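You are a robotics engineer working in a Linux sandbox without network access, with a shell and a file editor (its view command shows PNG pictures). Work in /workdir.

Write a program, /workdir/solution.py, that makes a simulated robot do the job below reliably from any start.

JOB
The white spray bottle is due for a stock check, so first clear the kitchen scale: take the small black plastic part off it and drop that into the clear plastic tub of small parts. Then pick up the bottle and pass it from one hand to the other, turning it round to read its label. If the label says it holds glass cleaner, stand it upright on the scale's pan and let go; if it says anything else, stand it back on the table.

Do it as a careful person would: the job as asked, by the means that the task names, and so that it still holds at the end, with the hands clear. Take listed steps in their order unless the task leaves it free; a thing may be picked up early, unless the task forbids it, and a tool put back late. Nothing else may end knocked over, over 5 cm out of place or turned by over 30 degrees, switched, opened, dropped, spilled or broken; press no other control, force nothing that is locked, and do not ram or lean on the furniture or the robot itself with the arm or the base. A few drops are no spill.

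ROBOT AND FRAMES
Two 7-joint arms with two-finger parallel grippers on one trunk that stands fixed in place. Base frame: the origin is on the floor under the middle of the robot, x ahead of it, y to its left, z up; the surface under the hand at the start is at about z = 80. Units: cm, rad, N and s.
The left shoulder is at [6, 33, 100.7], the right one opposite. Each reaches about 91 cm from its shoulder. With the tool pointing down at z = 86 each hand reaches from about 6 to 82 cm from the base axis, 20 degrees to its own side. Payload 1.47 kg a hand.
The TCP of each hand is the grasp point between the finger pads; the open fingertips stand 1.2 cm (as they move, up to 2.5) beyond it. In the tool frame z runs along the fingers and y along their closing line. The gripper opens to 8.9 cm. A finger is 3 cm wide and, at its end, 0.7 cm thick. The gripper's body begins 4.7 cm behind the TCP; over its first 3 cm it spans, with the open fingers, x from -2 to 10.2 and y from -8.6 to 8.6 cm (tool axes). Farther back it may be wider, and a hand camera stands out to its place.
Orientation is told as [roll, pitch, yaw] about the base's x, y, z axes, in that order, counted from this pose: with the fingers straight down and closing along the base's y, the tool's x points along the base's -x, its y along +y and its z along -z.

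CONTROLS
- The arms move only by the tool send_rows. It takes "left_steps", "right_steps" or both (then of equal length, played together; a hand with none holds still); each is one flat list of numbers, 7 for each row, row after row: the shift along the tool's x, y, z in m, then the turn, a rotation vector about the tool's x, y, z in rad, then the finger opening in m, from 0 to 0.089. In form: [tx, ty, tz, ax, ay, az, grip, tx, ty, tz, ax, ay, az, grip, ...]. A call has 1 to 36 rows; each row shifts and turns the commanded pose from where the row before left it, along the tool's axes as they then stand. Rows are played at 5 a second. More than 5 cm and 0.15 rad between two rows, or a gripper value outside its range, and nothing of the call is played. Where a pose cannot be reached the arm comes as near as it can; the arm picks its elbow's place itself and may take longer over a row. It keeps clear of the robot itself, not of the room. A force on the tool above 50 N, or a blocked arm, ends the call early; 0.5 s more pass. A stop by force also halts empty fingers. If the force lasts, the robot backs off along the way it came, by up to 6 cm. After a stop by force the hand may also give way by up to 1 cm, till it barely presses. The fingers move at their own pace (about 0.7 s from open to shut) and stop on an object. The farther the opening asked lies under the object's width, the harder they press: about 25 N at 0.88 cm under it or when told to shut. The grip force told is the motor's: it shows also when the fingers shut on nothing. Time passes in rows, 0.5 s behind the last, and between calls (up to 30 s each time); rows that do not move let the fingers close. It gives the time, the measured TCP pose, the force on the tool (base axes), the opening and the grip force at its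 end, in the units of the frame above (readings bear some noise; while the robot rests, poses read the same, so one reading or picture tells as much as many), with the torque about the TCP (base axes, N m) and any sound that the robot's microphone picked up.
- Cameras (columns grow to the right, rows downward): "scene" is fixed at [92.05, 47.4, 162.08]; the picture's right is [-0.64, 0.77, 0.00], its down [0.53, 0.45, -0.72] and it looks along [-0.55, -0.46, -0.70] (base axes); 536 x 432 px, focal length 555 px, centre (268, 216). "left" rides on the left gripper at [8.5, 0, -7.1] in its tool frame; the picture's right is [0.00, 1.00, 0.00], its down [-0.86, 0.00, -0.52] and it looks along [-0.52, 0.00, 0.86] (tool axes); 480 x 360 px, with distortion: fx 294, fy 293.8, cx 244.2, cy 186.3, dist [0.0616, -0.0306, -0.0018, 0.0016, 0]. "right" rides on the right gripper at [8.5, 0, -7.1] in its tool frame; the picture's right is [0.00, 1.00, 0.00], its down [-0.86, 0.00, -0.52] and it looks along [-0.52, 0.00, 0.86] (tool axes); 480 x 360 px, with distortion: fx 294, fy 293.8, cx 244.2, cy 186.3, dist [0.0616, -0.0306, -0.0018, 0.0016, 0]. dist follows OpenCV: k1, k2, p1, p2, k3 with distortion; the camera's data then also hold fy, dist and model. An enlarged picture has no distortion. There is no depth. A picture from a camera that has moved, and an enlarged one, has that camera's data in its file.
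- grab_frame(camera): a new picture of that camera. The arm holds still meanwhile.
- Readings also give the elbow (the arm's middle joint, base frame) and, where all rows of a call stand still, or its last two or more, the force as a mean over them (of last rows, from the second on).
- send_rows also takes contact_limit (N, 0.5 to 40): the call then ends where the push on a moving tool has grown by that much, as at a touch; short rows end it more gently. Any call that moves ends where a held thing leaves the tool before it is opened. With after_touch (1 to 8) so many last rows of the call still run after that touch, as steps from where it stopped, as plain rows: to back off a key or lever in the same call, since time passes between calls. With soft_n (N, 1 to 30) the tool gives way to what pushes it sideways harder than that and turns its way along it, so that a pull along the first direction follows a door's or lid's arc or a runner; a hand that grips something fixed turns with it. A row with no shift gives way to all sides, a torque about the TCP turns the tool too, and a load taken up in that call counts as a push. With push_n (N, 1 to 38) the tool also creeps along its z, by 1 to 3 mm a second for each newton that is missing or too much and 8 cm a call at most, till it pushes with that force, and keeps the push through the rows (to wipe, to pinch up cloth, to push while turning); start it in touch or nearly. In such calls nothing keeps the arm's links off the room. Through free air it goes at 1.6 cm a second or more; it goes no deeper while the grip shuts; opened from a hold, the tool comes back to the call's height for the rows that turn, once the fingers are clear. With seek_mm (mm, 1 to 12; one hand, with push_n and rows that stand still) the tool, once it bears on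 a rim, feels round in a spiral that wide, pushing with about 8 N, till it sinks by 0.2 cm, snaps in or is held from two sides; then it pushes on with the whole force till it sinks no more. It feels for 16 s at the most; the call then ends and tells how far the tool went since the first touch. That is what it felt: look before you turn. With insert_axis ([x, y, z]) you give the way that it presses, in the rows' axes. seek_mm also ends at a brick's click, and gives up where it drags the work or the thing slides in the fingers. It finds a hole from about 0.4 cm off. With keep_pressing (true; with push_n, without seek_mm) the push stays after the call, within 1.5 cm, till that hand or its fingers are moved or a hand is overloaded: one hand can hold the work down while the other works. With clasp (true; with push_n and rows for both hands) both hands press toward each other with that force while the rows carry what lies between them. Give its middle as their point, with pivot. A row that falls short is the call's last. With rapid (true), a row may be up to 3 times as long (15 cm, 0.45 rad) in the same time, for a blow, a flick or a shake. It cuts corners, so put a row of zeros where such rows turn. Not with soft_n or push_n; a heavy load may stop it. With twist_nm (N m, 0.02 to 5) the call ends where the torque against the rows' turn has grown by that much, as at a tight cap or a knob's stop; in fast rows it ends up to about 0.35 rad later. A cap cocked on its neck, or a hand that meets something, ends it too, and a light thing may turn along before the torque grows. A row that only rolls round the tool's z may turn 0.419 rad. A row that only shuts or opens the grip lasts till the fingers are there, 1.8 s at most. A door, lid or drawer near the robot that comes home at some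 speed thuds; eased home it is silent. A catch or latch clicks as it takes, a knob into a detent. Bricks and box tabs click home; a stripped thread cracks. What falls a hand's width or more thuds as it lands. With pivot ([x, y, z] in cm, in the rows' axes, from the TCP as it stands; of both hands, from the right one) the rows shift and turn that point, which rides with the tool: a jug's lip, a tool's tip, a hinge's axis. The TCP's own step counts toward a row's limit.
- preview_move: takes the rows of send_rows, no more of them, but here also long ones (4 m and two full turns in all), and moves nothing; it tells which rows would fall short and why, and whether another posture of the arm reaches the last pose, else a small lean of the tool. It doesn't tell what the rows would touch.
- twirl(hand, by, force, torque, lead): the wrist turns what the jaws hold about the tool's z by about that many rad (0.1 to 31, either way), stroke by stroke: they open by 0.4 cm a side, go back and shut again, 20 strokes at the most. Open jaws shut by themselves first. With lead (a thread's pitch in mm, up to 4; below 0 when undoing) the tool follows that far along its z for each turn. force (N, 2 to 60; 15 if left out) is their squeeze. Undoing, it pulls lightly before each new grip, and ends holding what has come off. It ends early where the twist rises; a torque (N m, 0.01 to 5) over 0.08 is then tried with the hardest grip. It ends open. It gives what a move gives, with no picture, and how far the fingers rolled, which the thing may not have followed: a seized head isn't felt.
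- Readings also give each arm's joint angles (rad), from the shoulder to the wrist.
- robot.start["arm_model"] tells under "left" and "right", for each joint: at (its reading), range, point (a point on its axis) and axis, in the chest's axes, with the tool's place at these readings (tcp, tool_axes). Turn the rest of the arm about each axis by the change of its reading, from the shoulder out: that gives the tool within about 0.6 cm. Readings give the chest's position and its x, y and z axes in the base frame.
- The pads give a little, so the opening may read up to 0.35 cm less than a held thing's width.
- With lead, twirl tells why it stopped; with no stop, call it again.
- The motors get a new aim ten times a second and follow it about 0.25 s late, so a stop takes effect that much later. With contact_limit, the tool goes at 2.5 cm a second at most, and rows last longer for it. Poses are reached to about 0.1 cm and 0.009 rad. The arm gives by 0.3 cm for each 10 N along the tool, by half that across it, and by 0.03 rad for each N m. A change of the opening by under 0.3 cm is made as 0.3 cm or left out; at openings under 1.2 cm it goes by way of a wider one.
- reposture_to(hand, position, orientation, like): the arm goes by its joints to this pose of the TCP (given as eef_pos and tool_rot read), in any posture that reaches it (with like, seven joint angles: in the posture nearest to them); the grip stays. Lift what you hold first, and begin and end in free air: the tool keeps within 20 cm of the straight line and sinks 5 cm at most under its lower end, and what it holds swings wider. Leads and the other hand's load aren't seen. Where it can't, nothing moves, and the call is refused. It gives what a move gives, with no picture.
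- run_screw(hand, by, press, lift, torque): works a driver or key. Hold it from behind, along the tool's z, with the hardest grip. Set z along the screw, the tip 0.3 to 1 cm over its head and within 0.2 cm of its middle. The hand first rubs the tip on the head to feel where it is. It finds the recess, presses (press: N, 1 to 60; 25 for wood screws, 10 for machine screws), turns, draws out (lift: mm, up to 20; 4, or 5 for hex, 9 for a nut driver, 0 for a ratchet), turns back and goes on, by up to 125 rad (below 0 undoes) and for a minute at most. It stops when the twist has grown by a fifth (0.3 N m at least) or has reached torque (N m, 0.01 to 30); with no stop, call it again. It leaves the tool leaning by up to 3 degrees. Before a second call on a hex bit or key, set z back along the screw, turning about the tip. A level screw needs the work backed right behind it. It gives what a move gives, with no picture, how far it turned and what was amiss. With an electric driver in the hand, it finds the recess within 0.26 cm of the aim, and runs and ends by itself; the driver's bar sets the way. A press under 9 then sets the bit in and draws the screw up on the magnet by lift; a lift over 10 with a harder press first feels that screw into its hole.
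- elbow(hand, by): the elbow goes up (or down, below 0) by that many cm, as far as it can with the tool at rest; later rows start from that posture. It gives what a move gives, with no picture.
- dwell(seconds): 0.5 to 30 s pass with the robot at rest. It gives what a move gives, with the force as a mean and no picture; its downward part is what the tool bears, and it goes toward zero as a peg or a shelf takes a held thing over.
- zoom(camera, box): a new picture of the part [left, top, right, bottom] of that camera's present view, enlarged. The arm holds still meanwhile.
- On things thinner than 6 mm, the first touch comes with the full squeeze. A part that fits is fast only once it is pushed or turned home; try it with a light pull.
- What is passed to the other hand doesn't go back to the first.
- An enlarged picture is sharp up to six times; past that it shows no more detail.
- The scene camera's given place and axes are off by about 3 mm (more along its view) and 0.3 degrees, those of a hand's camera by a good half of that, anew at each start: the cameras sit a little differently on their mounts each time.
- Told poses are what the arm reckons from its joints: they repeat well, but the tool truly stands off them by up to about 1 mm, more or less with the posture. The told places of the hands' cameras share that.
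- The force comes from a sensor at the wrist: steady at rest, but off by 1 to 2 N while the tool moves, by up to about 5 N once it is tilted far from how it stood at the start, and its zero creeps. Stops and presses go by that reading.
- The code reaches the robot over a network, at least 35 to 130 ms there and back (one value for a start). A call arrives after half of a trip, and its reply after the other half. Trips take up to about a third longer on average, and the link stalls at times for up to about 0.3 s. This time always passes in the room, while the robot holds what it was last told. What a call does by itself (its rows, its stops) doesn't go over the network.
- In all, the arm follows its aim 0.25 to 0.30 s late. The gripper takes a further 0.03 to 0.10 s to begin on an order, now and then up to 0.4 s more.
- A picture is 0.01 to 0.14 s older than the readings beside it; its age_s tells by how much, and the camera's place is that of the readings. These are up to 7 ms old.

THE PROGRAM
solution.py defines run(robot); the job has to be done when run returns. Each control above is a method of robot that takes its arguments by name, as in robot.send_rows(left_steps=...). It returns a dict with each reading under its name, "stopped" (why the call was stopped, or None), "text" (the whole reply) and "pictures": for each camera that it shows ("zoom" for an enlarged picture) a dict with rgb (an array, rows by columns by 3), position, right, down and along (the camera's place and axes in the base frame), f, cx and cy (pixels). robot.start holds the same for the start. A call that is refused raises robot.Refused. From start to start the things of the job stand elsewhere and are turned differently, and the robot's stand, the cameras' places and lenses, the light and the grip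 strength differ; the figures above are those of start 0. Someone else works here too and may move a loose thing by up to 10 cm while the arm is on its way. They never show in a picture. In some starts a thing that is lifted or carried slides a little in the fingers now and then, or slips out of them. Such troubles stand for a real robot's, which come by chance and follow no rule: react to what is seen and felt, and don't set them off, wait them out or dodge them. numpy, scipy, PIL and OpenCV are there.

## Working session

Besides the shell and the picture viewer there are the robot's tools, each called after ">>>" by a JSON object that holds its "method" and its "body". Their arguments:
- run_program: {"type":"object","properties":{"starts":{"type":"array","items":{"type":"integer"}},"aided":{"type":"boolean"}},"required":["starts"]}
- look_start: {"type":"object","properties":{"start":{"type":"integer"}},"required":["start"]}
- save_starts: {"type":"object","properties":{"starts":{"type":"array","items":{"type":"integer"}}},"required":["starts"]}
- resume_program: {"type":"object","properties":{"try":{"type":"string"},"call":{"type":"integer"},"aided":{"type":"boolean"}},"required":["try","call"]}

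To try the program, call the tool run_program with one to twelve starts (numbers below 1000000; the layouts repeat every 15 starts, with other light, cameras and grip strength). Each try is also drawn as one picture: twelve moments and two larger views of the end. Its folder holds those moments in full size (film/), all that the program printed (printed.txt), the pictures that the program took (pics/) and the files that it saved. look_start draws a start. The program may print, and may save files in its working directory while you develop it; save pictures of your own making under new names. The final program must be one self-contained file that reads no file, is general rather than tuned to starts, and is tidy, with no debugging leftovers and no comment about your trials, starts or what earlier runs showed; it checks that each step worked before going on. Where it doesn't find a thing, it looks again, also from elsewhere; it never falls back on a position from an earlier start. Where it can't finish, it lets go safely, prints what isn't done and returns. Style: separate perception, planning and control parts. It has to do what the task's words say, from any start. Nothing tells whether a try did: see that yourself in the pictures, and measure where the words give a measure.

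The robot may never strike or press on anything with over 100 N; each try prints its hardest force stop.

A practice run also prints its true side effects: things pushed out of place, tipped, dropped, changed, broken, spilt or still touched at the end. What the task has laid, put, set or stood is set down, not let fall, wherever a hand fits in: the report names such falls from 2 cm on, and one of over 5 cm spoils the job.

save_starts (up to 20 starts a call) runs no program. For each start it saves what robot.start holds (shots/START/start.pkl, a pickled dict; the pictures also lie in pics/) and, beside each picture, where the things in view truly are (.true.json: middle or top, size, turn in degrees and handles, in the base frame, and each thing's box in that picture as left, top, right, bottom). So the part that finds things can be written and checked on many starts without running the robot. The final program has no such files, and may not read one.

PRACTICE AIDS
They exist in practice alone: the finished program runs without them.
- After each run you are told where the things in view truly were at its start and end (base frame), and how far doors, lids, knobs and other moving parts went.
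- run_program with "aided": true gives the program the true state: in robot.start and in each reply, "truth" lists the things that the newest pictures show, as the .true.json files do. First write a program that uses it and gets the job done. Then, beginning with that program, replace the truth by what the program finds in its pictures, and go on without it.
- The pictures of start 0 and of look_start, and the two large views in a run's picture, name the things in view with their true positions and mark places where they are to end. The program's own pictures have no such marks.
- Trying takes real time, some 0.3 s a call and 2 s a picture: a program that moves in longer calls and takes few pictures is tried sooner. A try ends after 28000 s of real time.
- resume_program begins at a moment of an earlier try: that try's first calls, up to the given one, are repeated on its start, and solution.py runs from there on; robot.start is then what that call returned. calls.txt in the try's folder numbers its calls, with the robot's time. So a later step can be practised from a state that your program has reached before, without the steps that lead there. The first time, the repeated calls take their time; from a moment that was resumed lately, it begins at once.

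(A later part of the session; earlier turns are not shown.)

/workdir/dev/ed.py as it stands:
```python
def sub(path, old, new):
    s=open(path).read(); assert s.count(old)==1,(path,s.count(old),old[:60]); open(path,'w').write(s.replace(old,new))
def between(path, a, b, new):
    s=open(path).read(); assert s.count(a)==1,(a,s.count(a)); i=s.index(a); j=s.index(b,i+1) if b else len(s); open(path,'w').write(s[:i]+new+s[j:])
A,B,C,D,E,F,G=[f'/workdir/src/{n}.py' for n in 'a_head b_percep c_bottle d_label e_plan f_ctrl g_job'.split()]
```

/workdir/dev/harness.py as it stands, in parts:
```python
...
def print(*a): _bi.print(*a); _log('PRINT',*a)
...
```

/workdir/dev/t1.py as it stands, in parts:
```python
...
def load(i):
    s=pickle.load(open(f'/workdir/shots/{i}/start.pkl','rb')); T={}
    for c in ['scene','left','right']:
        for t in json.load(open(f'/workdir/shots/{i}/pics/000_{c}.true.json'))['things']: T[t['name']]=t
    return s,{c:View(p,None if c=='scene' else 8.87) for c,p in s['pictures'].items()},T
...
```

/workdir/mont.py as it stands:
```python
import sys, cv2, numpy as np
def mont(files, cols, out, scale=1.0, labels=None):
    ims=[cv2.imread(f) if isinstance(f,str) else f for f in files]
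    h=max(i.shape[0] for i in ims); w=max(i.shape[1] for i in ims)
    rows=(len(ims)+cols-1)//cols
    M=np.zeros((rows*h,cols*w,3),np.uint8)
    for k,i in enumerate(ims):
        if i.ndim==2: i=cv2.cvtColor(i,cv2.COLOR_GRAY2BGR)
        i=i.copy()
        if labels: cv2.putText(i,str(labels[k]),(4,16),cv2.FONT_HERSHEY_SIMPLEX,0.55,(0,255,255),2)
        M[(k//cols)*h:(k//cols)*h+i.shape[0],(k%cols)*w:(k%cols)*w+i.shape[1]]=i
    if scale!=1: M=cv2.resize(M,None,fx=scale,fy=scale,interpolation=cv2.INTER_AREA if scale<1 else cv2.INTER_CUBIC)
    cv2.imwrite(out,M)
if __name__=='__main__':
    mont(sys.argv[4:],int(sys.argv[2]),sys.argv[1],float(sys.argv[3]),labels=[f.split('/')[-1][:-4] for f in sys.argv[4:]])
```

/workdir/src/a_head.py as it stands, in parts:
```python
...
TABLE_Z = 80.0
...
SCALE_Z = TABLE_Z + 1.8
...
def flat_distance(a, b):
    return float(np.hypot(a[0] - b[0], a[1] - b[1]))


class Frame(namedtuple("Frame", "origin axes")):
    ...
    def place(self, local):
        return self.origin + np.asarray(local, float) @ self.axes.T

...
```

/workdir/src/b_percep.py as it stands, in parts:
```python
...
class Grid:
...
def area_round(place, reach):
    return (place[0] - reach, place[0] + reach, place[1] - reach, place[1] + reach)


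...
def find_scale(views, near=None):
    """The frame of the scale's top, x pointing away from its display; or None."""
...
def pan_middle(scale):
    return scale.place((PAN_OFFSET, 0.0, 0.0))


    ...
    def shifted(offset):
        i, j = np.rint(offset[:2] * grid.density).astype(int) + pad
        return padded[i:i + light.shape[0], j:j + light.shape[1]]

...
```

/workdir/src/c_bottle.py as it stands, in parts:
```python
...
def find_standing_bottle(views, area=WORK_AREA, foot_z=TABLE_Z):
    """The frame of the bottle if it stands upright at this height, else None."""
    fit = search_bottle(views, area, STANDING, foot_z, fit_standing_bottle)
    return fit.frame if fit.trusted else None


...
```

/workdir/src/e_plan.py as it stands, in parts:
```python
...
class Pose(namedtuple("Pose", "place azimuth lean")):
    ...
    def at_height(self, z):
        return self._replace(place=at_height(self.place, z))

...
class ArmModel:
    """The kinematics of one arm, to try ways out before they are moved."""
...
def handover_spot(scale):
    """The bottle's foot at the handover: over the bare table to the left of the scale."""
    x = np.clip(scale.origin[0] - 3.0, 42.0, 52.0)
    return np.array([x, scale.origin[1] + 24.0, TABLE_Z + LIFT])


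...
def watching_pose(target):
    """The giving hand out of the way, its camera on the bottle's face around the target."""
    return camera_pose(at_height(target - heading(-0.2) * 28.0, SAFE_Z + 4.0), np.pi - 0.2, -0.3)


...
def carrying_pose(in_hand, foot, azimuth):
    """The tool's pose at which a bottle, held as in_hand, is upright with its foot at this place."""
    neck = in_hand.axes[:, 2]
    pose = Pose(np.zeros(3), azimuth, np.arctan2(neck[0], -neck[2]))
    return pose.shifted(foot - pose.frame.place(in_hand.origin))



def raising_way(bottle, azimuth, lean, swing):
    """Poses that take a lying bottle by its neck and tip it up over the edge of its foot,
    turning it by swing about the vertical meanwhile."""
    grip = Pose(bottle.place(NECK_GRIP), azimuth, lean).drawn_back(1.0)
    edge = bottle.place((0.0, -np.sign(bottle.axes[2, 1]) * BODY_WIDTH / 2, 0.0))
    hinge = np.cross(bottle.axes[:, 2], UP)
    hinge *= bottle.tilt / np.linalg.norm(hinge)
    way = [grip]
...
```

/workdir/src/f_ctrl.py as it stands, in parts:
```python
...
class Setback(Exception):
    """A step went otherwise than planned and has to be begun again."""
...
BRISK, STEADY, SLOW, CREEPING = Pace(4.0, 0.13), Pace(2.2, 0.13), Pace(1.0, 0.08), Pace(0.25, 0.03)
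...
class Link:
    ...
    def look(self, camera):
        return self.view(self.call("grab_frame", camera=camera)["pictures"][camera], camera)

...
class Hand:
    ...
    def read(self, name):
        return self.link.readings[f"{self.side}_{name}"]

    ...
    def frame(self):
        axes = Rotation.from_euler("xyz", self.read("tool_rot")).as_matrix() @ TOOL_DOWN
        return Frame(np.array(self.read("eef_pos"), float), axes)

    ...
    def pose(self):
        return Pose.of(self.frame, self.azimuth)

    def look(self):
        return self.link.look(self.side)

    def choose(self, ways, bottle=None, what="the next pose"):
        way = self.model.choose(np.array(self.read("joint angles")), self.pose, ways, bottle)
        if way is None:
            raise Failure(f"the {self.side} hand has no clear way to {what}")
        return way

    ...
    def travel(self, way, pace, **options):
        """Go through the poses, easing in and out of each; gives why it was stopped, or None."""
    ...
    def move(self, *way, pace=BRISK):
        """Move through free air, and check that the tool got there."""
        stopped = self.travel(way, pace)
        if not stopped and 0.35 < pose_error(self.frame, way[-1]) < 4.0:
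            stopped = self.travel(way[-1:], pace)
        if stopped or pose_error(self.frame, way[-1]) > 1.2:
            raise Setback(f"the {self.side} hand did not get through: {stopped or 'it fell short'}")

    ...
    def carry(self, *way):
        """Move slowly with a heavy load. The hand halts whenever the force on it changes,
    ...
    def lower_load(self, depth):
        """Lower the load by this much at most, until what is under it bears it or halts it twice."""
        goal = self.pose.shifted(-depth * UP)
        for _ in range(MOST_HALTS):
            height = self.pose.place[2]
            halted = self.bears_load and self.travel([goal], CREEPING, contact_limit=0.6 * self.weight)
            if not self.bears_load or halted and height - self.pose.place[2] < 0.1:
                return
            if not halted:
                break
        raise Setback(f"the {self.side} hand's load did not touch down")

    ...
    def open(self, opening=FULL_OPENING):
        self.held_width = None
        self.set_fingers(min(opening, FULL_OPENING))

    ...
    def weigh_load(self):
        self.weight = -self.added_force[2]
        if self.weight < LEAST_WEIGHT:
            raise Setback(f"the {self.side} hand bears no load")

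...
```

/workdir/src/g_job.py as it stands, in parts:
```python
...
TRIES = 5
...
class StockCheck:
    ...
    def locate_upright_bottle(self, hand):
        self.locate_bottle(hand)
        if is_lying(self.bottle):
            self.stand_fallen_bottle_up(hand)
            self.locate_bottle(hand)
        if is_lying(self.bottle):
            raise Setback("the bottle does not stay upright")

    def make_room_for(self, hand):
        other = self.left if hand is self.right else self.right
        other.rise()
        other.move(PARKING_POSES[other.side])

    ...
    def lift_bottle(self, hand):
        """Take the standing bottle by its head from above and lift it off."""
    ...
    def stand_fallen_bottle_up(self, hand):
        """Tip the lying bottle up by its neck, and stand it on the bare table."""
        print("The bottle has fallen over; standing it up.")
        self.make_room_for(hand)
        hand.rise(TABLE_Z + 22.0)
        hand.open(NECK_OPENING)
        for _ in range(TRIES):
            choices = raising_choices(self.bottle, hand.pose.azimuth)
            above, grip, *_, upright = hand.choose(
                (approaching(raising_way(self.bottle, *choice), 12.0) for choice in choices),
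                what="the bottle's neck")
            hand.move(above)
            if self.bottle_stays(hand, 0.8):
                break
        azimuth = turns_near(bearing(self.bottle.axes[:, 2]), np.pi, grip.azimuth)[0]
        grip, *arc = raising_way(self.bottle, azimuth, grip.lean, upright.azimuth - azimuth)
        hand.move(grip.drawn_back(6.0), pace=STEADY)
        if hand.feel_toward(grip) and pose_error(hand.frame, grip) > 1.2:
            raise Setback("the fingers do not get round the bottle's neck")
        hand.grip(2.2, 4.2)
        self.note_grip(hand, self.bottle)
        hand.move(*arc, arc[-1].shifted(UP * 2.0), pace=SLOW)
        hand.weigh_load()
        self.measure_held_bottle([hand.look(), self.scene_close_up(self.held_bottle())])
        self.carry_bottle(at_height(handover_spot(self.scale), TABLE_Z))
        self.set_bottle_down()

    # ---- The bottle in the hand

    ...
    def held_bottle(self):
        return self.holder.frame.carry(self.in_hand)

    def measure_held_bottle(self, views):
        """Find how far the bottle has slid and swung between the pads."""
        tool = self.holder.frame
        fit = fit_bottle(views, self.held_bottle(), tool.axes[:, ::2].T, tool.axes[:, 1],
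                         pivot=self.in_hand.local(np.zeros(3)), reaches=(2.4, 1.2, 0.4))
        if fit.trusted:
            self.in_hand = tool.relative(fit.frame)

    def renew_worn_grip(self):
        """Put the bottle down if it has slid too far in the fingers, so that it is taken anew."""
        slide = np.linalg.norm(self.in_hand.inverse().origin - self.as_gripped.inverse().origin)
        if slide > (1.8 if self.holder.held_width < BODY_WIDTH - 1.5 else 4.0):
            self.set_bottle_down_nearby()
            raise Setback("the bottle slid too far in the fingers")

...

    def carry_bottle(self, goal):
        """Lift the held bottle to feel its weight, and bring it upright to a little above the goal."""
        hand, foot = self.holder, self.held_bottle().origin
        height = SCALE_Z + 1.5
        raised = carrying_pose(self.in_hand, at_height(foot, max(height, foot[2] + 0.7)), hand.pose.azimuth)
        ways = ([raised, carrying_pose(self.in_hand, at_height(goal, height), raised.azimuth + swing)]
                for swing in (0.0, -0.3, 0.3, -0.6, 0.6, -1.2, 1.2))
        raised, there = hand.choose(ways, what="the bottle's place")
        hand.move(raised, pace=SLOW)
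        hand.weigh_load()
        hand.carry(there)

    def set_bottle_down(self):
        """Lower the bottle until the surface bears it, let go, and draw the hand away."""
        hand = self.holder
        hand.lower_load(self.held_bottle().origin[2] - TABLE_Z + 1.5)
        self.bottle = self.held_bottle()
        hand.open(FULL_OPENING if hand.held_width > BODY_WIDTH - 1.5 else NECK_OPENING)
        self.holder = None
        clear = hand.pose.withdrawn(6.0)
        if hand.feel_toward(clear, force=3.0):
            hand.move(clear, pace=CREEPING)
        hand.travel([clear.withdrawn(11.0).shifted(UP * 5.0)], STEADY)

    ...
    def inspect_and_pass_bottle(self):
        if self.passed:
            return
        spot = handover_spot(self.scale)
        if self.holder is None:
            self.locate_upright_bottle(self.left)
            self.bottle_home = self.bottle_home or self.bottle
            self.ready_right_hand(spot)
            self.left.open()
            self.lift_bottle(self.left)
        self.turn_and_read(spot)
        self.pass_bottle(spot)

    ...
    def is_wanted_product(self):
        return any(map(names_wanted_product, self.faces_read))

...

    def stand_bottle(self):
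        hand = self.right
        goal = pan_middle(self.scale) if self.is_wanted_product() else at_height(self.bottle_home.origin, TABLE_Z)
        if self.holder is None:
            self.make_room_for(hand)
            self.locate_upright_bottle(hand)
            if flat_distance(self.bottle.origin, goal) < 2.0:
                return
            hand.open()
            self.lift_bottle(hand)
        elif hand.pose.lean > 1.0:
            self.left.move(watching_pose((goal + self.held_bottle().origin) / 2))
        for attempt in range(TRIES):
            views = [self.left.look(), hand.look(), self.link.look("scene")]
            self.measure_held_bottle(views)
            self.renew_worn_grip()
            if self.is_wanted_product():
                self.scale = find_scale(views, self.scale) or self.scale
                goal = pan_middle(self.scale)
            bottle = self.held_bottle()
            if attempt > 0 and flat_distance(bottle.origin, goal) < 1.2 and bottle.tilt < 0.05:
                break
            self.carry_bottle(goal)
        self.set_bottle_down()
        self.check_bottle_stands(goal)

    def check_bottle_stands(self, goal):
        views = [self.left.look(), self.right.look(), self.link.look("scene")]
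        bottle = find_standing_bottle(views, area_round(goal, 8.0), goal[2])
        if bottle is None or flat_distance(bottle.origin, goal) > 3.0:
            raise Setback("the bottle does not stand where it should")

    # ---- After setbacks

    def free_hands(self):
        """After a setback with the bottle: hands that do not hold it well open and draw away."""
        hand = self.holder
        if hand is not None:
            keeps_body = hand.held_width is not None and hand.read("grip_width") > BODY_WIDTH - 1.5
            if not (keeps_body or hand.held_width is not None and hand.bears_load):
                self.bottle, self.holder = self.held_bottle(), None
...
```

```bash
cd /workdir && grep -E 'send|PRINT|fit_b' runs/018_start6/log.txt | tail -16 | cut -c1-180; cat > /tmp/t.py <<'E'
exec(open('/workdir/dev/rec.py').read())
st=pickle.load(open('/workdir/shots/6/start.pkl','rb'))
M=ArmModel(st,'right')
print(M.shoulder, M.points, M.tool)
E
python /tmp/t.py
```

```text
   fit_bottle [45.14  8.78 82.96] yaw -0.6 tilt 0.0 s=20.4 True (0.1s)
29 send l t 75.1 [44.88, 8.78, 107.88] q [ 0.7 -0.1 -0.1  1.8 -0.   1.4  2.1] F [-0.3, 0.1, -7.9] w 2.41 
   fit_bottle [45.01  8.71 82.95] yaw 90.0 tilt 0.1 s=52.6 True (0.5s)
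33 send r t 78.5 [45.07, 1.51, 92.48] q [ 2.1 -1.5 -1.8  2.5 -0.4  0.1 -1.3] F [0.8, 1.6, 2.3] w 8.88 
34 send r t 81.5 [44.99, 7.45, 91.42] q [ 2.3 -1.5 -1.8  2.4 -0.4  0.  -1.3] F [0.8, 2.0, 2.3] w 8.88 
35 send r t 82.9 [44.99, 7.43, 91.41] q [ 2.3 -1.5 -1.8  2.4 -0.4  0.  -1.3] F [0.4, 1.8, 2.4] w 5.64 
36 send l t 84.4 [44.92, 8.79, 107.87] q [ 0.7 -0.1 -0.1  1.8 -0.   1.4  2.1] F [0.1, -0.3, -0.1] w 5.95 
37 send l t 86.2 [44.89, 8.74, 116.88] q [ 0.7 -0.  -0.1  1.5 -0.   1.7  2.1] F [0.0, 0.1, 0.2] w 5.95 
PRINT Its label does not say OVEN CLEANER, but OLASS CLEANER. [['OLASS CLEANER', 'NEW', 'TSO'], []]
38 send l t 94.0 [27.78, 23.43, 115.78] q [ 1.4 -1.  -0.3  2.2 -0.5  1.8 -2. ] F [0.3, -1.3, -0.1] w 5.95 
39 send l t 95.2 [26.57, 24.47, 115.77] q [ 1.5 -1.2 -0.3  2.3 -0.6  1.8 -2.2] F [0.4, -0.5, 0.1] w 5.95 
   fit_bottle [45.12  8.78 82.84] yaw 90.7 tilt 0.3 s=37.1 True (0.6s)
PRINT Stopping: the right hand has no clear way to the bottle's place. Not done: pass the bottle over and read its label; stand the bottle down.
43 send r t 97.8 [45.04, 7.41, 91.44] q [ 2.3 -1.6 -1.8  2.4 -0.4  0.  -1.3] F [0.8, 2.1, 2.4] w 8.88 
44 send r t 100.8 [45.01, 1.41, 91.51] q [ 2.1 -1.6 -1.8  2.5 -0.4  0.2 -1.3] F [0.9, 2.0, 2.4] w 8.88 
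45 send r t 102.8 [45.0, -9.55, 96.42] q [ 1.7 -1.6 -1.6  2.5 -0.4  0.5 -1.3] F [0.8, 2.2, 2.3] w 8.88 
[  6.   -32.98 100.72] [[  6.   -32.98 100.72]
 [  6.   -32.98 100.72]
 [ 13.76 -50.43 122.94]
 [ 18.07 -47.53 123.72]
 [ 48.3  -36.64 137.89]
 [ 48.3  -36.64 137.89]
 [ 54.95 -32.96 128.18]] Frame(origin=array([ 54.95, -32.97, 113.2 ]), axes=array([[-1.,  0., -0.],
       [ 0.,  1., -0.],
       [ 0., -0., -1.]]))
```

```bash
cd /workdir && python - <<'E'
exec(open('dev/ed.py').read())
between(G,'    def carry_bottle(self, goal):','    def set_bottle_down(self):','''    def carry_bottle(self, *goals):
        """Lift the held bottle to feel its weight, and bring it upright over the first goal in reach."""
        hand = self.holder
        ways = carrying_ways(self.in_hand, self.held_bottle().origin, goals, hand.pose.azimuth)
        raised, there = hand.choose(ways, what="the bottle's place")
        hand.move(raised, pace=SLOW)
        hand.weigh_load()
        hand.carry(there)

''')
sub(E,'''    return pose.shifted(foot - pose.frame.place(in_hand.origin))


''','''    return pose.shifted(foot - pose.frame.place(in_hand.origin))


def carrying_ways(in_hand, foot, goals, azimuth):
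    """Ways that lift the bottle a little and bring it over a goal, only just clear of the scale's top."""
    height = SCALE_Z + 1.5
    raised = carrying_pose(in_hand, at_height(foot, max(height, foot[2] + 0.7)), azimuth)
    for goal, swing in itertools.product(goals, (0.0, -0.3, 0.3, -0.6, 0.6, -1.2, 1.2)):
        yield [raised, carrying_pose(in_hand, at_height(goal, height), azimuth + swing)]

''')
between(G,'    def stand_bottle(self):','    # ---- After setbacks','''    def places_for_bottle(self):
        """Where the label says that the bottle is to stand, the best place first."""
        if self.is_wanted_product():
            return [pan_middle(self.scale)]
        return [at_height(place, TABLE_Z) for place in (self.bottle_home, handover_spot(self.scale))]

    def is_in_place(self, bottle, tolerance):
        return any(flat_distance(bottle.origin, place) < tolerance for place in self.places_for_bottle())

    def stand_bottle(self):
        hand = self.right
        if self.holder is None:
            self.make_room_for(hand)
            self.locate_upright_bottle(hand)
            if self.is_in_place(self.bottle, 2.0):
                return
            hand.open()
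            self.lift_bottle(hand)
        elif hand.pose.lean > 1.0:
            self.left.move(watching_pose((self.places_for_bottle()[0] + self.held_bottle().origin) / 2))
        for attempt in range(TRIES):
            views = [self.left.look(), hand.look(), self.link.look("scene")]
            self.measure_held_bottle(views)
            self.renew_worn_grip()
            self.scale = find_scale(views, self.scale) or self.scale
            bottle = self.held_bottle()
            if attempt > 0 and self.is_in_place(bottle, 1.2) and bottle.tilt < 0.05:
                break
            self.carry_bottle(*self.places_for_bottle())
        self.set_bottle_down()
        self.check_bottle_stands()

    def check_bottle_stands(self):
        views = [self.left.look(), self.right.look(), self.link.look("scene")]
        self.scale = find_scale(views, self.scale) or self.scale
        bottle = find_standing_bottle(views, area_round(self.bottle.origin, 8.0), self.places_for_bottle()[0][2])
        if bottle is None or not self.is_in_place(bottle, 3.0):
            raise Setback("the bottle does not stand where it should")

''')
sub(G,'''            self.bottle_home = self.bottle_home or self.bottle
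''','''            if self.bottle_home is None:
                self.bottle_home = self.bottle.origin
''')
sub(G,'self.carry_bottle(at_height(handover_spot(self.scale), TABLE_Z))\n        self.set_bottle_down()\n\n    # ---- The bottle in','self.carry_bottle(handover_spot(self.scale))\n        self.set_bottle_down()\n\n    # ---- The bottle in')
sub(G,'self.carry_bottle(at_height(handover_spot(self.scale), TABLE_Z))','self.carry_bottle(handover_spot(self.scale))')
sub(F,'''            halted = self.bears_load and self.travel([goal], CREEPING, contact_limit=0.6 * self.weight)
''','''            halted = self.travel([goal], CREEPING, contact_limit=max(0.6 * self.weight, 3.0))
''')
E
./build.sh harness hook_else; cat src/b_percep.py
```

```text
1980 solution.py

# ======================================================================
# Perception: pictures
# ======================================================================

def blur(image, sigma):
    return cv2.GaussianBlur(image, (0, 0), sigma)


def lightness(rgb):
    """Log of the weakest channel: high on white and grey, low on wood and black."""
    return np.log(rgb.min(axis=-1) + 12.0)


def balanced(rgb, white):
    """The picture without its colour cast; white marks pixels that set the balance."""
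    samples = rgb[white & (rgb.max(axis=-1) < 250)]
    cast = np.median(samples, axis=0) + 1.0 if len(samples) > 20 else np.ones(3)
    return blur(rgb, 0.7) * np.clip(cast[1] / cast, 0.8, 1.25).astype(np.float32)


def tealness(rgb):
    """Near 1 on the bottle's blue-green plastic."""
    red, green, blue = np.moveaxis(rgb, -1, 0)
    excess = np.minimum(green, blue) - red - 0.4 * np.abs(green - blue)
    return np.clip(excess / (0.11 * (green + blue) + 6.0) - 0.2, 0.0, 1.0)


def brownness(rgb):
    """0 on white, grey and teal; about 0.3 on wood."""
    return np.maximum(np.log((rgb[..., 0] + 12.0) / (rgb[..., 1:].mean(axis=-1) + 12.0)) - 0.08, 0.0)


class View:
    """A picture with the data of its camera; for a hand's camera, also the grip's opening."""

    def __init__(self, picture, opening=None):
        self.rgb = np.asarray(picture["rgb"], np.float32)
        axes = np.column_stack([picture["right"], picture["down"], picture["along"]])
        self.camera = Frame(np.asarray(picture["position"], float), axes)
        self.focal = np.array([picture["f"], picture.get("fy", picture["f"])], float)
        self.centre = np.array([picture["cx"], picture["cy"]], float) - 0.5
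        self.distortion = picture.get("dist")
        self.size = np.array(self.rgb.shape[1::-1])
        self.clear = np.ones(self.rgb.shape[:2], np.float32)
        if opening is not None:
            tool = self.camera.carry(HAND_CAMERA.inverse())
            for finger in finger_corners(opening):
                outline = np.rint(self.project(tool.place(finger))).astype(np.int32)
                cv2.fillConvexPoly(self.clear, cv2.convexHull(outline), 0.0)

    def project(self, points):
        """Pixels of points; those behind or far beside the camera land far outside."""
        local = self.camera.local(points)
        depth = np.maximum(local[..., 2], 1e-3)
        x, y = np.clip(local[..., 0] / depth, -9, 9), np.clip(local[..., 1] / depth, -9, 9)
        if self.distortion is not None:
            k1, k2, p1, p2, k3 = self.distortion
            r2 = np.minimum(x * x + y * y, 1.5)
            gain = 1 + r2 * (k1 + r2 * (k2 + r2 * k3))
            x, y = (x * gain + 2 * p1 * x * y + p2 * (r2 + 2 * x * x),
                    y * gain + 2 * p2 * x * y + p1 * (r2 + 2 * y * y))
        return np.stack([x, y], axis=-1) * self.focal + self.centre

    def sees(self, points):
        """Which points lie in the picture and not behind the hand's own fingers."""
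        pixels = np.rint(self.project(points)).astype(int)
        within = np.clip(pixels, 1, self.size - 2)
        return np.all(pixels == within, axis=-1) & (self.clear[within[..., 1], within[..., 0]] > 0)

    def sample(self, image, points):
        """Values of an image of this view at a 2-D array of points."""
        pixels = self.project(points).astype(np.float32)
        return cv2.remap(image, pixels, None, cv2.INTER_LINEAR, borderMode=cv2.BORDER_REPLICATE)

    def pixels_per_cm(self, place):
        return self.focal[0] / max(self.camera.local(place)[2], 1.0)

    def box_round(self, points):
        """The part of the picture that holds these points: left, top, right, bottom."""
        pixels = self.project(points).reshape(-1, 2)
        low = np.clip(np.floor(pixels.min(axis=0)), 0, self.size)
        high = np.clip(np.ceil(pixels.max(axis=0)) + 1, 0, self.size)
        return [int(v) for v in (*low, *high)]

    def top_view(self, grid):
        """The colours that the camera sees at a grid's points, and where it sees them."""
        shrink = self.pixels_per_cm(grid.middle) / grid.density
        rgb = blur(self.rgb, 0.45 * shrink) if shrink > 1.2 else self.rgb
        return self.sample(rgb, grid.points), self.sees(grid.points)


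class Grid:
    """Evenly spaced points of a level plane; rows go along x, columns along y."""

    def __init__(self, area, z, density):
        x, y = np.meshgrid(np.arange(area[0], area[1], 1 / density),
                           np.arange(area[2], area[3], 1 / density), indexing="ij")
        self.points = np.stack([x, y, np.full_like(x, z)], axis=-1)
        self.middle = self.points.mean(axis=(0, 1))
        self.density = density

    def peaks(self, score, apart, count):
        """The best places of a score map with their scores, some way apart."""
        score = score.copy()
        found = []
        for _ in range(count):
            index = np.unravel_index(np.argmax(score), score.shape)
            found.append((self.points[index], float(score[index]), index))
            score[np.linalg.norm(self.points - self.points[index], axis=-1) < apart] = -np.inf
        return found


def area_round(place, reach):
    return (place[0] - reach, place[0] + reach, place[1] - reach, place[1] + reach)


def circle(radius, count):
    angles = np.linspace(0, 2 * np.pi, count, endpoint=False)
    return radius * np.column_stack([np.cos(angles), np.sin(angles), np.zeros(count)])


def disc(radius):
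    """A round averaging kernel; the radius is in pixels."""
    span = np.arange(-int(radius) - 1, int(radius) + 2)
    weight = np.clip(radius + 0.5 - np.hypot(*np.meshgrid(span, span)), 0, 1)
    return (weight / weight.sum()).astype(np.float32)


# ======================================================================
# Perception: the scale
# ======================================================================

def scale_outline():
    """Points round the scale's top and their outward normals, in its own frame."""
    long, wide = SCALE_HALF[0] - SCALE_CORNER, SCALE_HALF[1] - SCALE_CORNER
    anchors, normals = [], []
    for sign in (-1, 1):
        for t in np.arange(-long, long, 0.5):
            anchors.append((t, sign * wide, 0))
            normals.append((0, sign, 0))
        for t in np.arange(-wide, wide, 0.5):
            anchors.append((sign * long, t, 0))
            normals.append((sign, 0, 0))
    for normal in circle(1.0, 24):
        anchors.append((np.copysign(long, normal[0]), np.copysign(wide, normal[1]), 0))
        normals.append(normal)
    normals = np.array(normals, float)
    return np.array(anchors) + SCALE_CORNER * normals, normals


SCALE_EDGE, SCALE_NORMALS = scale_outline()


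def scale_support(view, light, scale, reach):
    """For each point of the outline, how clearly it is lighter inside than outside."""
    sides = scale.place([SCALE_EDGE - reach * SCALE_NORMALS, SCALE_EDGE + reach * SCALE_NORMALS])
    inside, outside = view.sample(light, sides)
    return np.tanh((inside - outside) / 0.35) * view.sees(sides).all(axis=0)


def scale_guesses(views, area):
    """Places and turns at which the pictures' edges fit the scale's outline."""
    grid = Grid(area, SCALE_Z, 2.0)
    slopes = np.zeros((2, *grid.points.shape[:2]), np.float32)
    for view in views:
        rgb, seen = view.top_view(grid)
        slope = np.array(np.gradient(blur(lightness(rgb), 1.0)))
        slopes += slope / (np.hypot(*slope) + 0.08) * ndimage.binary_erosion(seen, iterations=2)
    half = int(np.hypot(*SCALE_HALF) * grid.density) + 1
    yaws = np.radians(np.arange(0, 180, 5))
    scores = []
    for yaw in yaws:
        rotation = turn(UP * yaw)
        cells = np.rint(SCALE_EDGE @ rotation.T * grid.density).astype(int)[:, :2] + half
        score = 0
        for slope, normal in zip(slopes, (SCALE_NORMALS @ rotation.T).T):
            kernel = np.zeros((2 * half + 1, 2 * half + 1), np.float32)
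            np.add.at(kernel, tuple(cells.T), -normal)
            score = score + cv2.filter2D(slope, -1, kernel, borderType=cv2.BORDER_CONSTANT)
        scores.append(score)
    scores = np.array(scores)
    return [(place, yaws[np.argmax(scores[:, i, j])])
            for place, _, (i, j) in grid.peaks(scores.max(axis=0), 4.0, 3)]


def button_darkness(views, scale):
    """How much darker than its surroundings the place of the tare button is."""
    rings = scale.place(np.array([circle(0.6, 16), circle(1.5, 16)]) + (*BUTTON, 0.0))
    total = 0.0
    for view in views:
        if view.sees(rings).all():
            inner, outer = np.median(view.sample(lightness(view.rgb), rings), axis=1)
            total += min(outer - inner, 0.5)
    return total


def find_scale(views, near=None):
    """The frame of the scale's top, x pointing away from its display; or None."""
    area = WORK_AREA if near is None else area_round(near.origin, 26.0)
    lights = [blur(lightness(view.rgb), 0.7) for view in views]

    def supports(state, reach):
        scale = Frame.level(at_height(state, SCALE_Z), state[2])
        return np.array([scale_support(v, l, scale, reach) for v, l in zip(views, lights)])

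    fits = []
    for place, yaw in scale_guesses(views, area):
        state = (place[0], place[1], yaw)
        for reach in (0.8, 0.3):
            state, top = climb(lambda s: supports(s, reach).sum(), state, (0.4, 0.4, 0.03), 2)
        fits.append((top, state))
    state = max(fits, key=lambda fit: fit[0])[1]
    if np.mean(supports(state, 0.5).max(axis=0) > 0.4) < 0.6:
        return None
    ways = [Frame.level(at_height(state, SCALE_Z), state[2] + flip) for flip in (0, np.pi)]
    if near is not None:
        return max(ways, key=lambda way: np.cos(way.yaw - near.yaw))
    return max(ways, key=lambda way: button_darkness(views, way))


def pan_middle(scale):
    return scale.place((PAN_OFFSET, 0.0, 0.0))


def on_scale(scale, points, margin=0.0):
    local = np.abs(scale.local(points))
    return (local[..., 0] < SCALE_HALF[0] + margin) & (local[..., 1] < SCALE_HALF[1] + margin)


# ======================================================================
# Perception: the black part
# ======================================================================

def black_spots(view, grid):
    """Map of how much a spot of the part's size is darker than nearly all round it."""
    rgb, seen = view.top_view(grid)
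    level = np.log(rgb.max(axis=-1) + 12.0)
    inside = cv2.filter2D(level, -1, disc(0.8 * grid.density))
    smooth = blur(level, 0.2 * grid.density)
    offsets = circle(2.0 * grid.density, 16)[:, :2]
    around = [ndimage.shift(smooth, offset, order=0, mode="nearest") for offset in offsets]
    whole = ndimage.binary_erosion(seen, iterations=int(1.3 * grid.density))
    return (np.sort(around, axis=0)[3] - inside) * whole


def centre_part(view, guess):
    """The part's exact place: its outline is fitted to the dark spot near the guess."""
    grid = Grid(area_round(guess, 3.5), guess[2], 10.0)
    level = blur(np.log(view.top_view(grid)[0].max(axis=-1) + 12.0), 1.0)
    slant = (guess - view.camera.origin)[:2] / (view.camera.origin[2] - guess[2])
    normals = circle(1.0, 32)[:, :2]
    edge = normals * PART_RADIUS + np.sign(normals @ slant)[:, None] * slant * PART_HEIGHT / 2
    corner = grid.points[0, 0, :2]

    def contrast(place):
        inner, outer = (ndimage.map_coordinates(
            level, ((place + edge + reach * normals - corner) * grid.density).T, order=1, mode="nearest")
            for reach in (-0.25, 0.25))
        return np.mean(np.tanh((outer - inner) / 0.8))

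    place, _ = climb(contrast, guess[:2], (0.2, 0.2), 2)
    return at_height(place, guess[2])


def find_part_on_scale(views, scale):
    """The middle of the black part if it lies on the scale, else None."""
    grid = Grid(area_round(scale.origin, 16.0), SCALE_Z + PART_HEIGHT / 2, 5.0)
    maps = np.array([black_spots(view, grid) for view in views])
    local = scale.local(grid.points)[..., :2]
    allowed = on_scale(scale, grid.points) & (np.linalg.norm(local - BUTTON, axis=-1) > 1.9)
    place, score, index = grid.peaks(np.clip(maps, 0, 1.5).sum(axis=0) * allowed, 3.0, 1)[0]
    if score < 0.55:
        return None
    return centre_part(views[int(np.argmax(maps[:, index[0], index[1]]))], place)


def find_fallen_part(view, earlier_views, near, reach):
    """A black spot of the part's size on the table that earlier pictures do not show."""
    grid = Grid(area_round(near, reach), TABLE_Z + PART_HEIGHT / 2 + 0.2, 5.0)
    before = np.max([black_spots(earlier, grid) for earlier in earlier_views], axis=0)
    before = ndimage.maximum_filter(np.maximum(before, 0), int(2.4 * grid.density))
    place, score, _ = grid.peaks(black_spots(view, grid) - before, 3.0, 1)[0]
    return centre_part(view, place) if score > 0.3 else None


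def looks_black(view, points):
    """Which points look no lighter than the black fingers in a hand's picture."""
    level = blur(np.log(view.rgb.max(axis=-1) + 12.0), 1.0)
    return view.sample(level, points) < np.percentile(level[view.clear == 0], 30) + 0.1


def part_is_at(view, part):
    return looks_black(view, part + np.array([circle(0.3, 12), circle(0.7, 12)])).mean() > 0.55


def held_part_offset(view):
    """How far from the pads' middle toward the camera the held part sits, told by its edge."""
    tool = view.camera.carry(HAND_CAMERA.inverse())
    offsets = np.arange(-1.0, 4.6, 0.1)
    line = tool.place([[(x, y, fingertip_reach(2 * PART_RADIUS)) for y in (-0.3, 0.0, 0.3)] for x in offsets])
    stretches, count = ndimage.label(ndimage.median_filter(looks_black(view, line).mean(axis=1), 7) > 0.5)
    if count == 0:
        return 0.0
    longest = np.argmax(np.bincount(stretches)[1:]) + 1
    return float(np.clip(offsets[stretches == longest].max() - PART_RADIUS - 0.15, -1.0, 2.5))


# ======================================================================
# Perception: the tub
# ======================================================================

def rim_scores(view, grid):
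    """Map of how well a thin light ring of the tub's size lies round each point."""
    rgb, seen = view.top_view(grid)
    light = blur(lightness(rgb), 0.08 * grid.density)
    light[~seen] = np.nan
    pad = int((TUB_RADIUS + 1) * grid.density)
    padded = np.pad(light, pad, constant_values=np.nan)

    def shifted(offset):
        i, j = np.rint(offset[:2] * grid.density).astype(int) + pad
        return padded[i:i + light.shape[0], j:j + light.shape[1]]

    directions = circle(1.0, 48)
    total, count = np.zeros_like(light), np.zeros_like(light)
    for direction in directions:
        inner, on, outer = (shifted(direction * (TUB_RADIUS + d)) for d in (-0.45, 0.0, 0.45))
        ridge = np.minimum(on - outer, 2 * (on - inner) + 0.05)
        total += np.nan_to_num(np.clip(ridge / 0.2, 0, 1))
        count += np.isfinite(ridge)
    return total / np.maximum(count, 0.85 * len(directions))


def find_tub(views, near=None):
    """The middle of the tub's rim, or None."""
    grid = Grid(WORK_AREA, TUB_Z, 6.0) if near is None else Grid(area_round(near, 17.0), TUB_Z, 8.0)
    maps = np.array([rim_scores(view, grid) for view in views])
    slack = int(0.9 * grid.density) | 1
    agreed = sum(ndimage.maximum_filter(m, slack) for m in maps) + 0.3 * maps.sum(axis=0)
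    place, _, (i, j) = grid.peaks(agreed, 3.0, 1)[0]
    best = max(ndimage.maximum_filter(m, slack)[i, j] for m in maps)
    return place if best > 0.45 else None


def tub_is_at(view, tub):
    """Whether the stretch of rim that the fingers leave in sight lies where expected."""
    light = blur(lightness(view.rgb), 1.0)
    rim_and_beyond = np.array([circle(TUB_RADIUS, 72), circle(TUB_RADIUS + 0.55, 72)])
    for shift in np.vstack([np.zeros(3), circle(0.3, 8)]):
        rings = tub + shift + rim_and_beyond
        rim, beyond = view.sample(light, rings)
        seen = view.sees(rings).all(axis=0)
        if np.sum((rim - beyond > 0.12) & seen) > 0.65 * max(seen.sum(), 12):
            return True
    return False


def tub_floor_shades(view, tub):
    """A grid on the tub's floor, and how much lighter than the bare floor it is at each point."""
    grid = Grid(area_round(np.zeros(2), TUB_RADIUS), TABLE_Z + 0.7, 16.0)
    within = np.linalg.norm(grid.points[..., :2], axis=-1) < TUB_FLOOR_RADIUS - 0.3
    grid.points[..., :2] += tub[:2]
    grid.middle[:2] += tub[:2]
    rgb, seen = view.top_view(grid)
    level = blur(np.log(rgb.max(axis=-1) + 12.0), 0.7)
    floor = seen & within
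    return grid, (level - np.median(level[floor])) * floor if floor.any() else np.zeros_like(level)


def find_tub_contents(view, tub):
    """Rows of x, y and area for the points of the tub's floor at which something lies.
    Light points count for less, as they may be glare."""
    grid, shades = tub_floor_shades(view, tub)
    dark, light = shades < -0.2, shades > 0.3
    beside_dark = ndimage.binary_dilation(dark, iterations=4)
    glare = ndimage.binary_dilation(ndimage.binary_opening(light, np.ones((5, 5))), iterations=8)
    weight = np.where(dark | light & beside_dark & ~glare, 1.0, 0.1 * (light & ~glare))
    return np.column_stack([grid.points[weight > 0][:, :2], weight[weight > 0] / grid.density ** 2])


def tub_has_gained_part(before, tub_before, after, tub_after):
    """Whether a dark spot of the part's size has appeared on the tub's floor."""
    grid, old = tub_floor_shades(before, tub_before)
    _, new = tub_floor_shades(after, tub_after)
    gain = np.clip(-new - 0.1, 0, 0.5) - np.clip(-old - 0.1, 0, 0.5)
    return cv2.filter2D(gain, -1, disc(grid.density)).max() > 0.12
```

>>> {"method": "run_program", "body": {"starts": [6,5], "aided": true}}

```text
start 6: the program ran to its end; ended at 104 s after 53 calls; force stops 0; side effects: none; picture: runs/019_start6/film.png
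truly, at the start (base frame, cm): swivel housing middle [43.5, -22.0, 82.9], turned -80.0 degrees; plastic tub middle [74.2, 2.3, 82.4], turned -137.0 degrees; spray bottle middle [42.7, 32.8, 93.5], turned 83.0 degrees; kitchen scale pan top [49.8, -15.0, 81.8], turned -90.0 degrees; spray bottle trigger middle [42.2, 29.2, 102.5], turned to -0.0 degrees (shut 0.0, open 20.0); slotted terminal screw middle [62.7, -32.4, 82.8], turned to 0.0 degrees (shut 0.0, open 340.0); cross-head terminal screw middle [62.3, -35.6, 82.8], turned to 0.0 degrees (shut 0.0, open 340.0); terminal block middle [62.5, -34.0, 81.3], turned -97.0 degrees; lid middle [71.0, -45.0, 84.7], turned -120.0 degrees; cleaning brush middle [61.5, -48.0, 81.7], turned -78.0 degrees; radio board middle [63.5, -21.5, 80.9], turned -114.0 degrees; stripped cable end middle [73.1, -30.7, 82.0], turned -70.0 degrees; flux jar middle [71.0, -45.0, 82.5], turned -120.0 degrees; kitchen scale tare button middle [39.4, -20.5, 81.9], slid to -0.0 (shut 0.0, open 0.2); kitchen scale middle [48.0, -15.0, 80.9], turned -90.0 degrees; cable lug block middle [74.0, -33.0, 81.2], turned -70.0 degrees
truly, at the end (base frame, cm): swivel housing middle [43.5, -22.0, 82.9], turned -80.0 degrees; plastic tub middle [74.2, 2.3, 82.4], turned -137.0 degrees; spray bottle middle [44.9, 9.2, 93.5], turned -90.0 degrees; kitchen scale pan top [49.8, -15.0, 81.8], turned -90.0 degrees; kitchen scale middle [48.0, -15.0, 80.9], turned -90.0 degrees; kitchen scale tare button middle [39.4, -20.5, 81.9], slid to -0.0 (shut 0.0, open 0.2); lamp driver board middle [62.5, -11.0, 80.9], turned -71.0 degrees; spray bottle trigger middle [45.0, 12.9, 102.5], turned to -0.0 degrees (shut 0.0, open 20.0); radio board middle [63.5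, -21.5, 80.9], turned -114.0 degrees; repair form pad middle [62.9, 12.6, 80.3], turned -97.0 degrees; terminal block middle [62.5, -34.0, 81.3], turned -97.0 degrees; hinge cap middle [74.7, -0.1, 80.9], turned -145.0 degrees; stripped cable end middle [73.1, -30.7, 82.0], turned -70.0 degrees; rechargeable battery middle [60.8, 22.6, 82.8], turned -15.0 degrees; rechargeable battery middle [61.0, 24.8, 82.8], turned -38.0 degrees; cable lug block middle [74.0, -33.0, 81.2], turned -70.0 degrees
truly, parts that move: spray bottle trigger turns from 0 (shut) to 20 (open) degrees: -0 at the start, -0 to -0 on the way, -0 at the end; slotted terminal screw turns from 0 (shut) to 340 (open) degrees: 0 at the start, 0 to 0 on the way, 0 at the end; cross-head terminal screw turns from 0 (shut) to 340 (open) degrees: 0 at the start, 0 to 0 on the way, 0 at the end; kitchen scale tare button slides from 0 (shut) to 2 (open) mm: -0 at the start, -0 to -0 on the way, -0 at the end; tool drawer slides from 0 (shut) to 300 (open) mm: 0 at the start, 0 to 0 on the way, 0 at the end
Its label does not say OVEN CLEANER, but GLASS CLEANER. [['GLASS CLEANER', 'NEW', 'TSO mf'], []]

start 5: the program ran to its end; ended at 95 s after 52 calls; force stops 0; side effects: none; picture: runs/019_start5/film.png
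truly, at the start (base frame, cm): swivel housing middle [52.4, -14.2, 82.9], turned -62.0 degrees; plastic tub middle [79.2, 2.3, 82.4], turned -137.0 degrees; spray bottle middle [45.8, 19.4, 93.5], turned -91.0 degrees; kitchen scale pan top [54.8, -15.0, 81.8], turned -90.0 degrees; spray bottle trigger middle [45.9, 23.1, 102.5], turned to -0.0 degrees (shut 0.0, open 20.0); kitchen scale tare button middle [44.4, -20.5, 81.9], slid to -0.0 (shut 0.0, open 0.2); kitchen scale middle [53.0, -15.0, 80.9], turned -90.0 degrees; lamp driver board middle [67.5, -11.0, 80.9], turned -71.0 degrees; radio board middle [68.5, -21.5, 80.9], turned -114.0 degrees
truly, at the end (base frame, cm): swivel housing middle [52.4, -14.2, 82.9], turned -62.0 degrees; plastic tub middle [79.2, 2.3, 82.4], turned -137.0 degrees; spray bottle middle [46.0, 19.4, 93.5], turned -91.0 degrees; kitchen scale pan top [54.8, -15.0, 81.8], turned -90.0 degrees; kitchen scale middle [53.0, -15.0, 80.9], turned -90.0 degrees; spray bottle trigger middle [46.0, 23.0, 102.5], turned to -0.0 degrees (shut 0.0, open 20.0); kitchen scale tare button middle [44.4, -20.5, 81.9], slid to -0.0 (shut 0.0, open 0.2); lamp driver board middle [67.5, -11.0, 80.9], turned -71.0 degrees; repair form pad middle [67.9, 12.6, 80.3], turned -97.0 degrees; rechargeable battery middle [65.8, 22.6, 82.8], turned -15.0 degrees; rechargeable battery middle [66.0, 24.8, 82.8], turned -38.0 degrees; radio board middle [68.5, -21.5, 80.9], turned -114.0 degrees; rechargeable battery middle [66.1, 26.9, 82.8], turned -61.0 degrees; tool drawer middle [57.3, 23.0, 68.0], slid to 0.0 (shut 0.0, open 30.0); hinge cap middle [79.7, -0.2, 80.9], turned -145.0 degrees; battery rack middle [66.2, 28.0, 80.8], turned -94.0 degrees
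truly, parts that move: spray bottle trigger turns from 0 (shut) to 20 (open) degrees: -0 at the start, -0 to -0 on the way, -0 at the end; kitchen scale tare button slides from 0 (shut) to 2 (open) mm: -0 at the start, -0 to -0 on the way, -0 at the end; slotted terminal screw turns from 0 (shut) to 340 (open) degrees: 0 at the start, 0 to 0 on the way, 0 at the end; cross-head terminal screw turns from 0 (shut) to 340 (open) degrees: 0 at the start, 0 to 0 on the way, 0 at the end; tool drawer slides from 0 (shut) to 300 (open) mm: 0 at the start, 0 to 0 on the way, 0 at the end
Its label does not say OVEN CLEANER, but GLASS CLEANER. [[], ['GLASS CLEANER', 'NEW', 'TSO']]
```

```bash
cd /workdir && ./build.sh harness
```

```text
1972 solution.py
```

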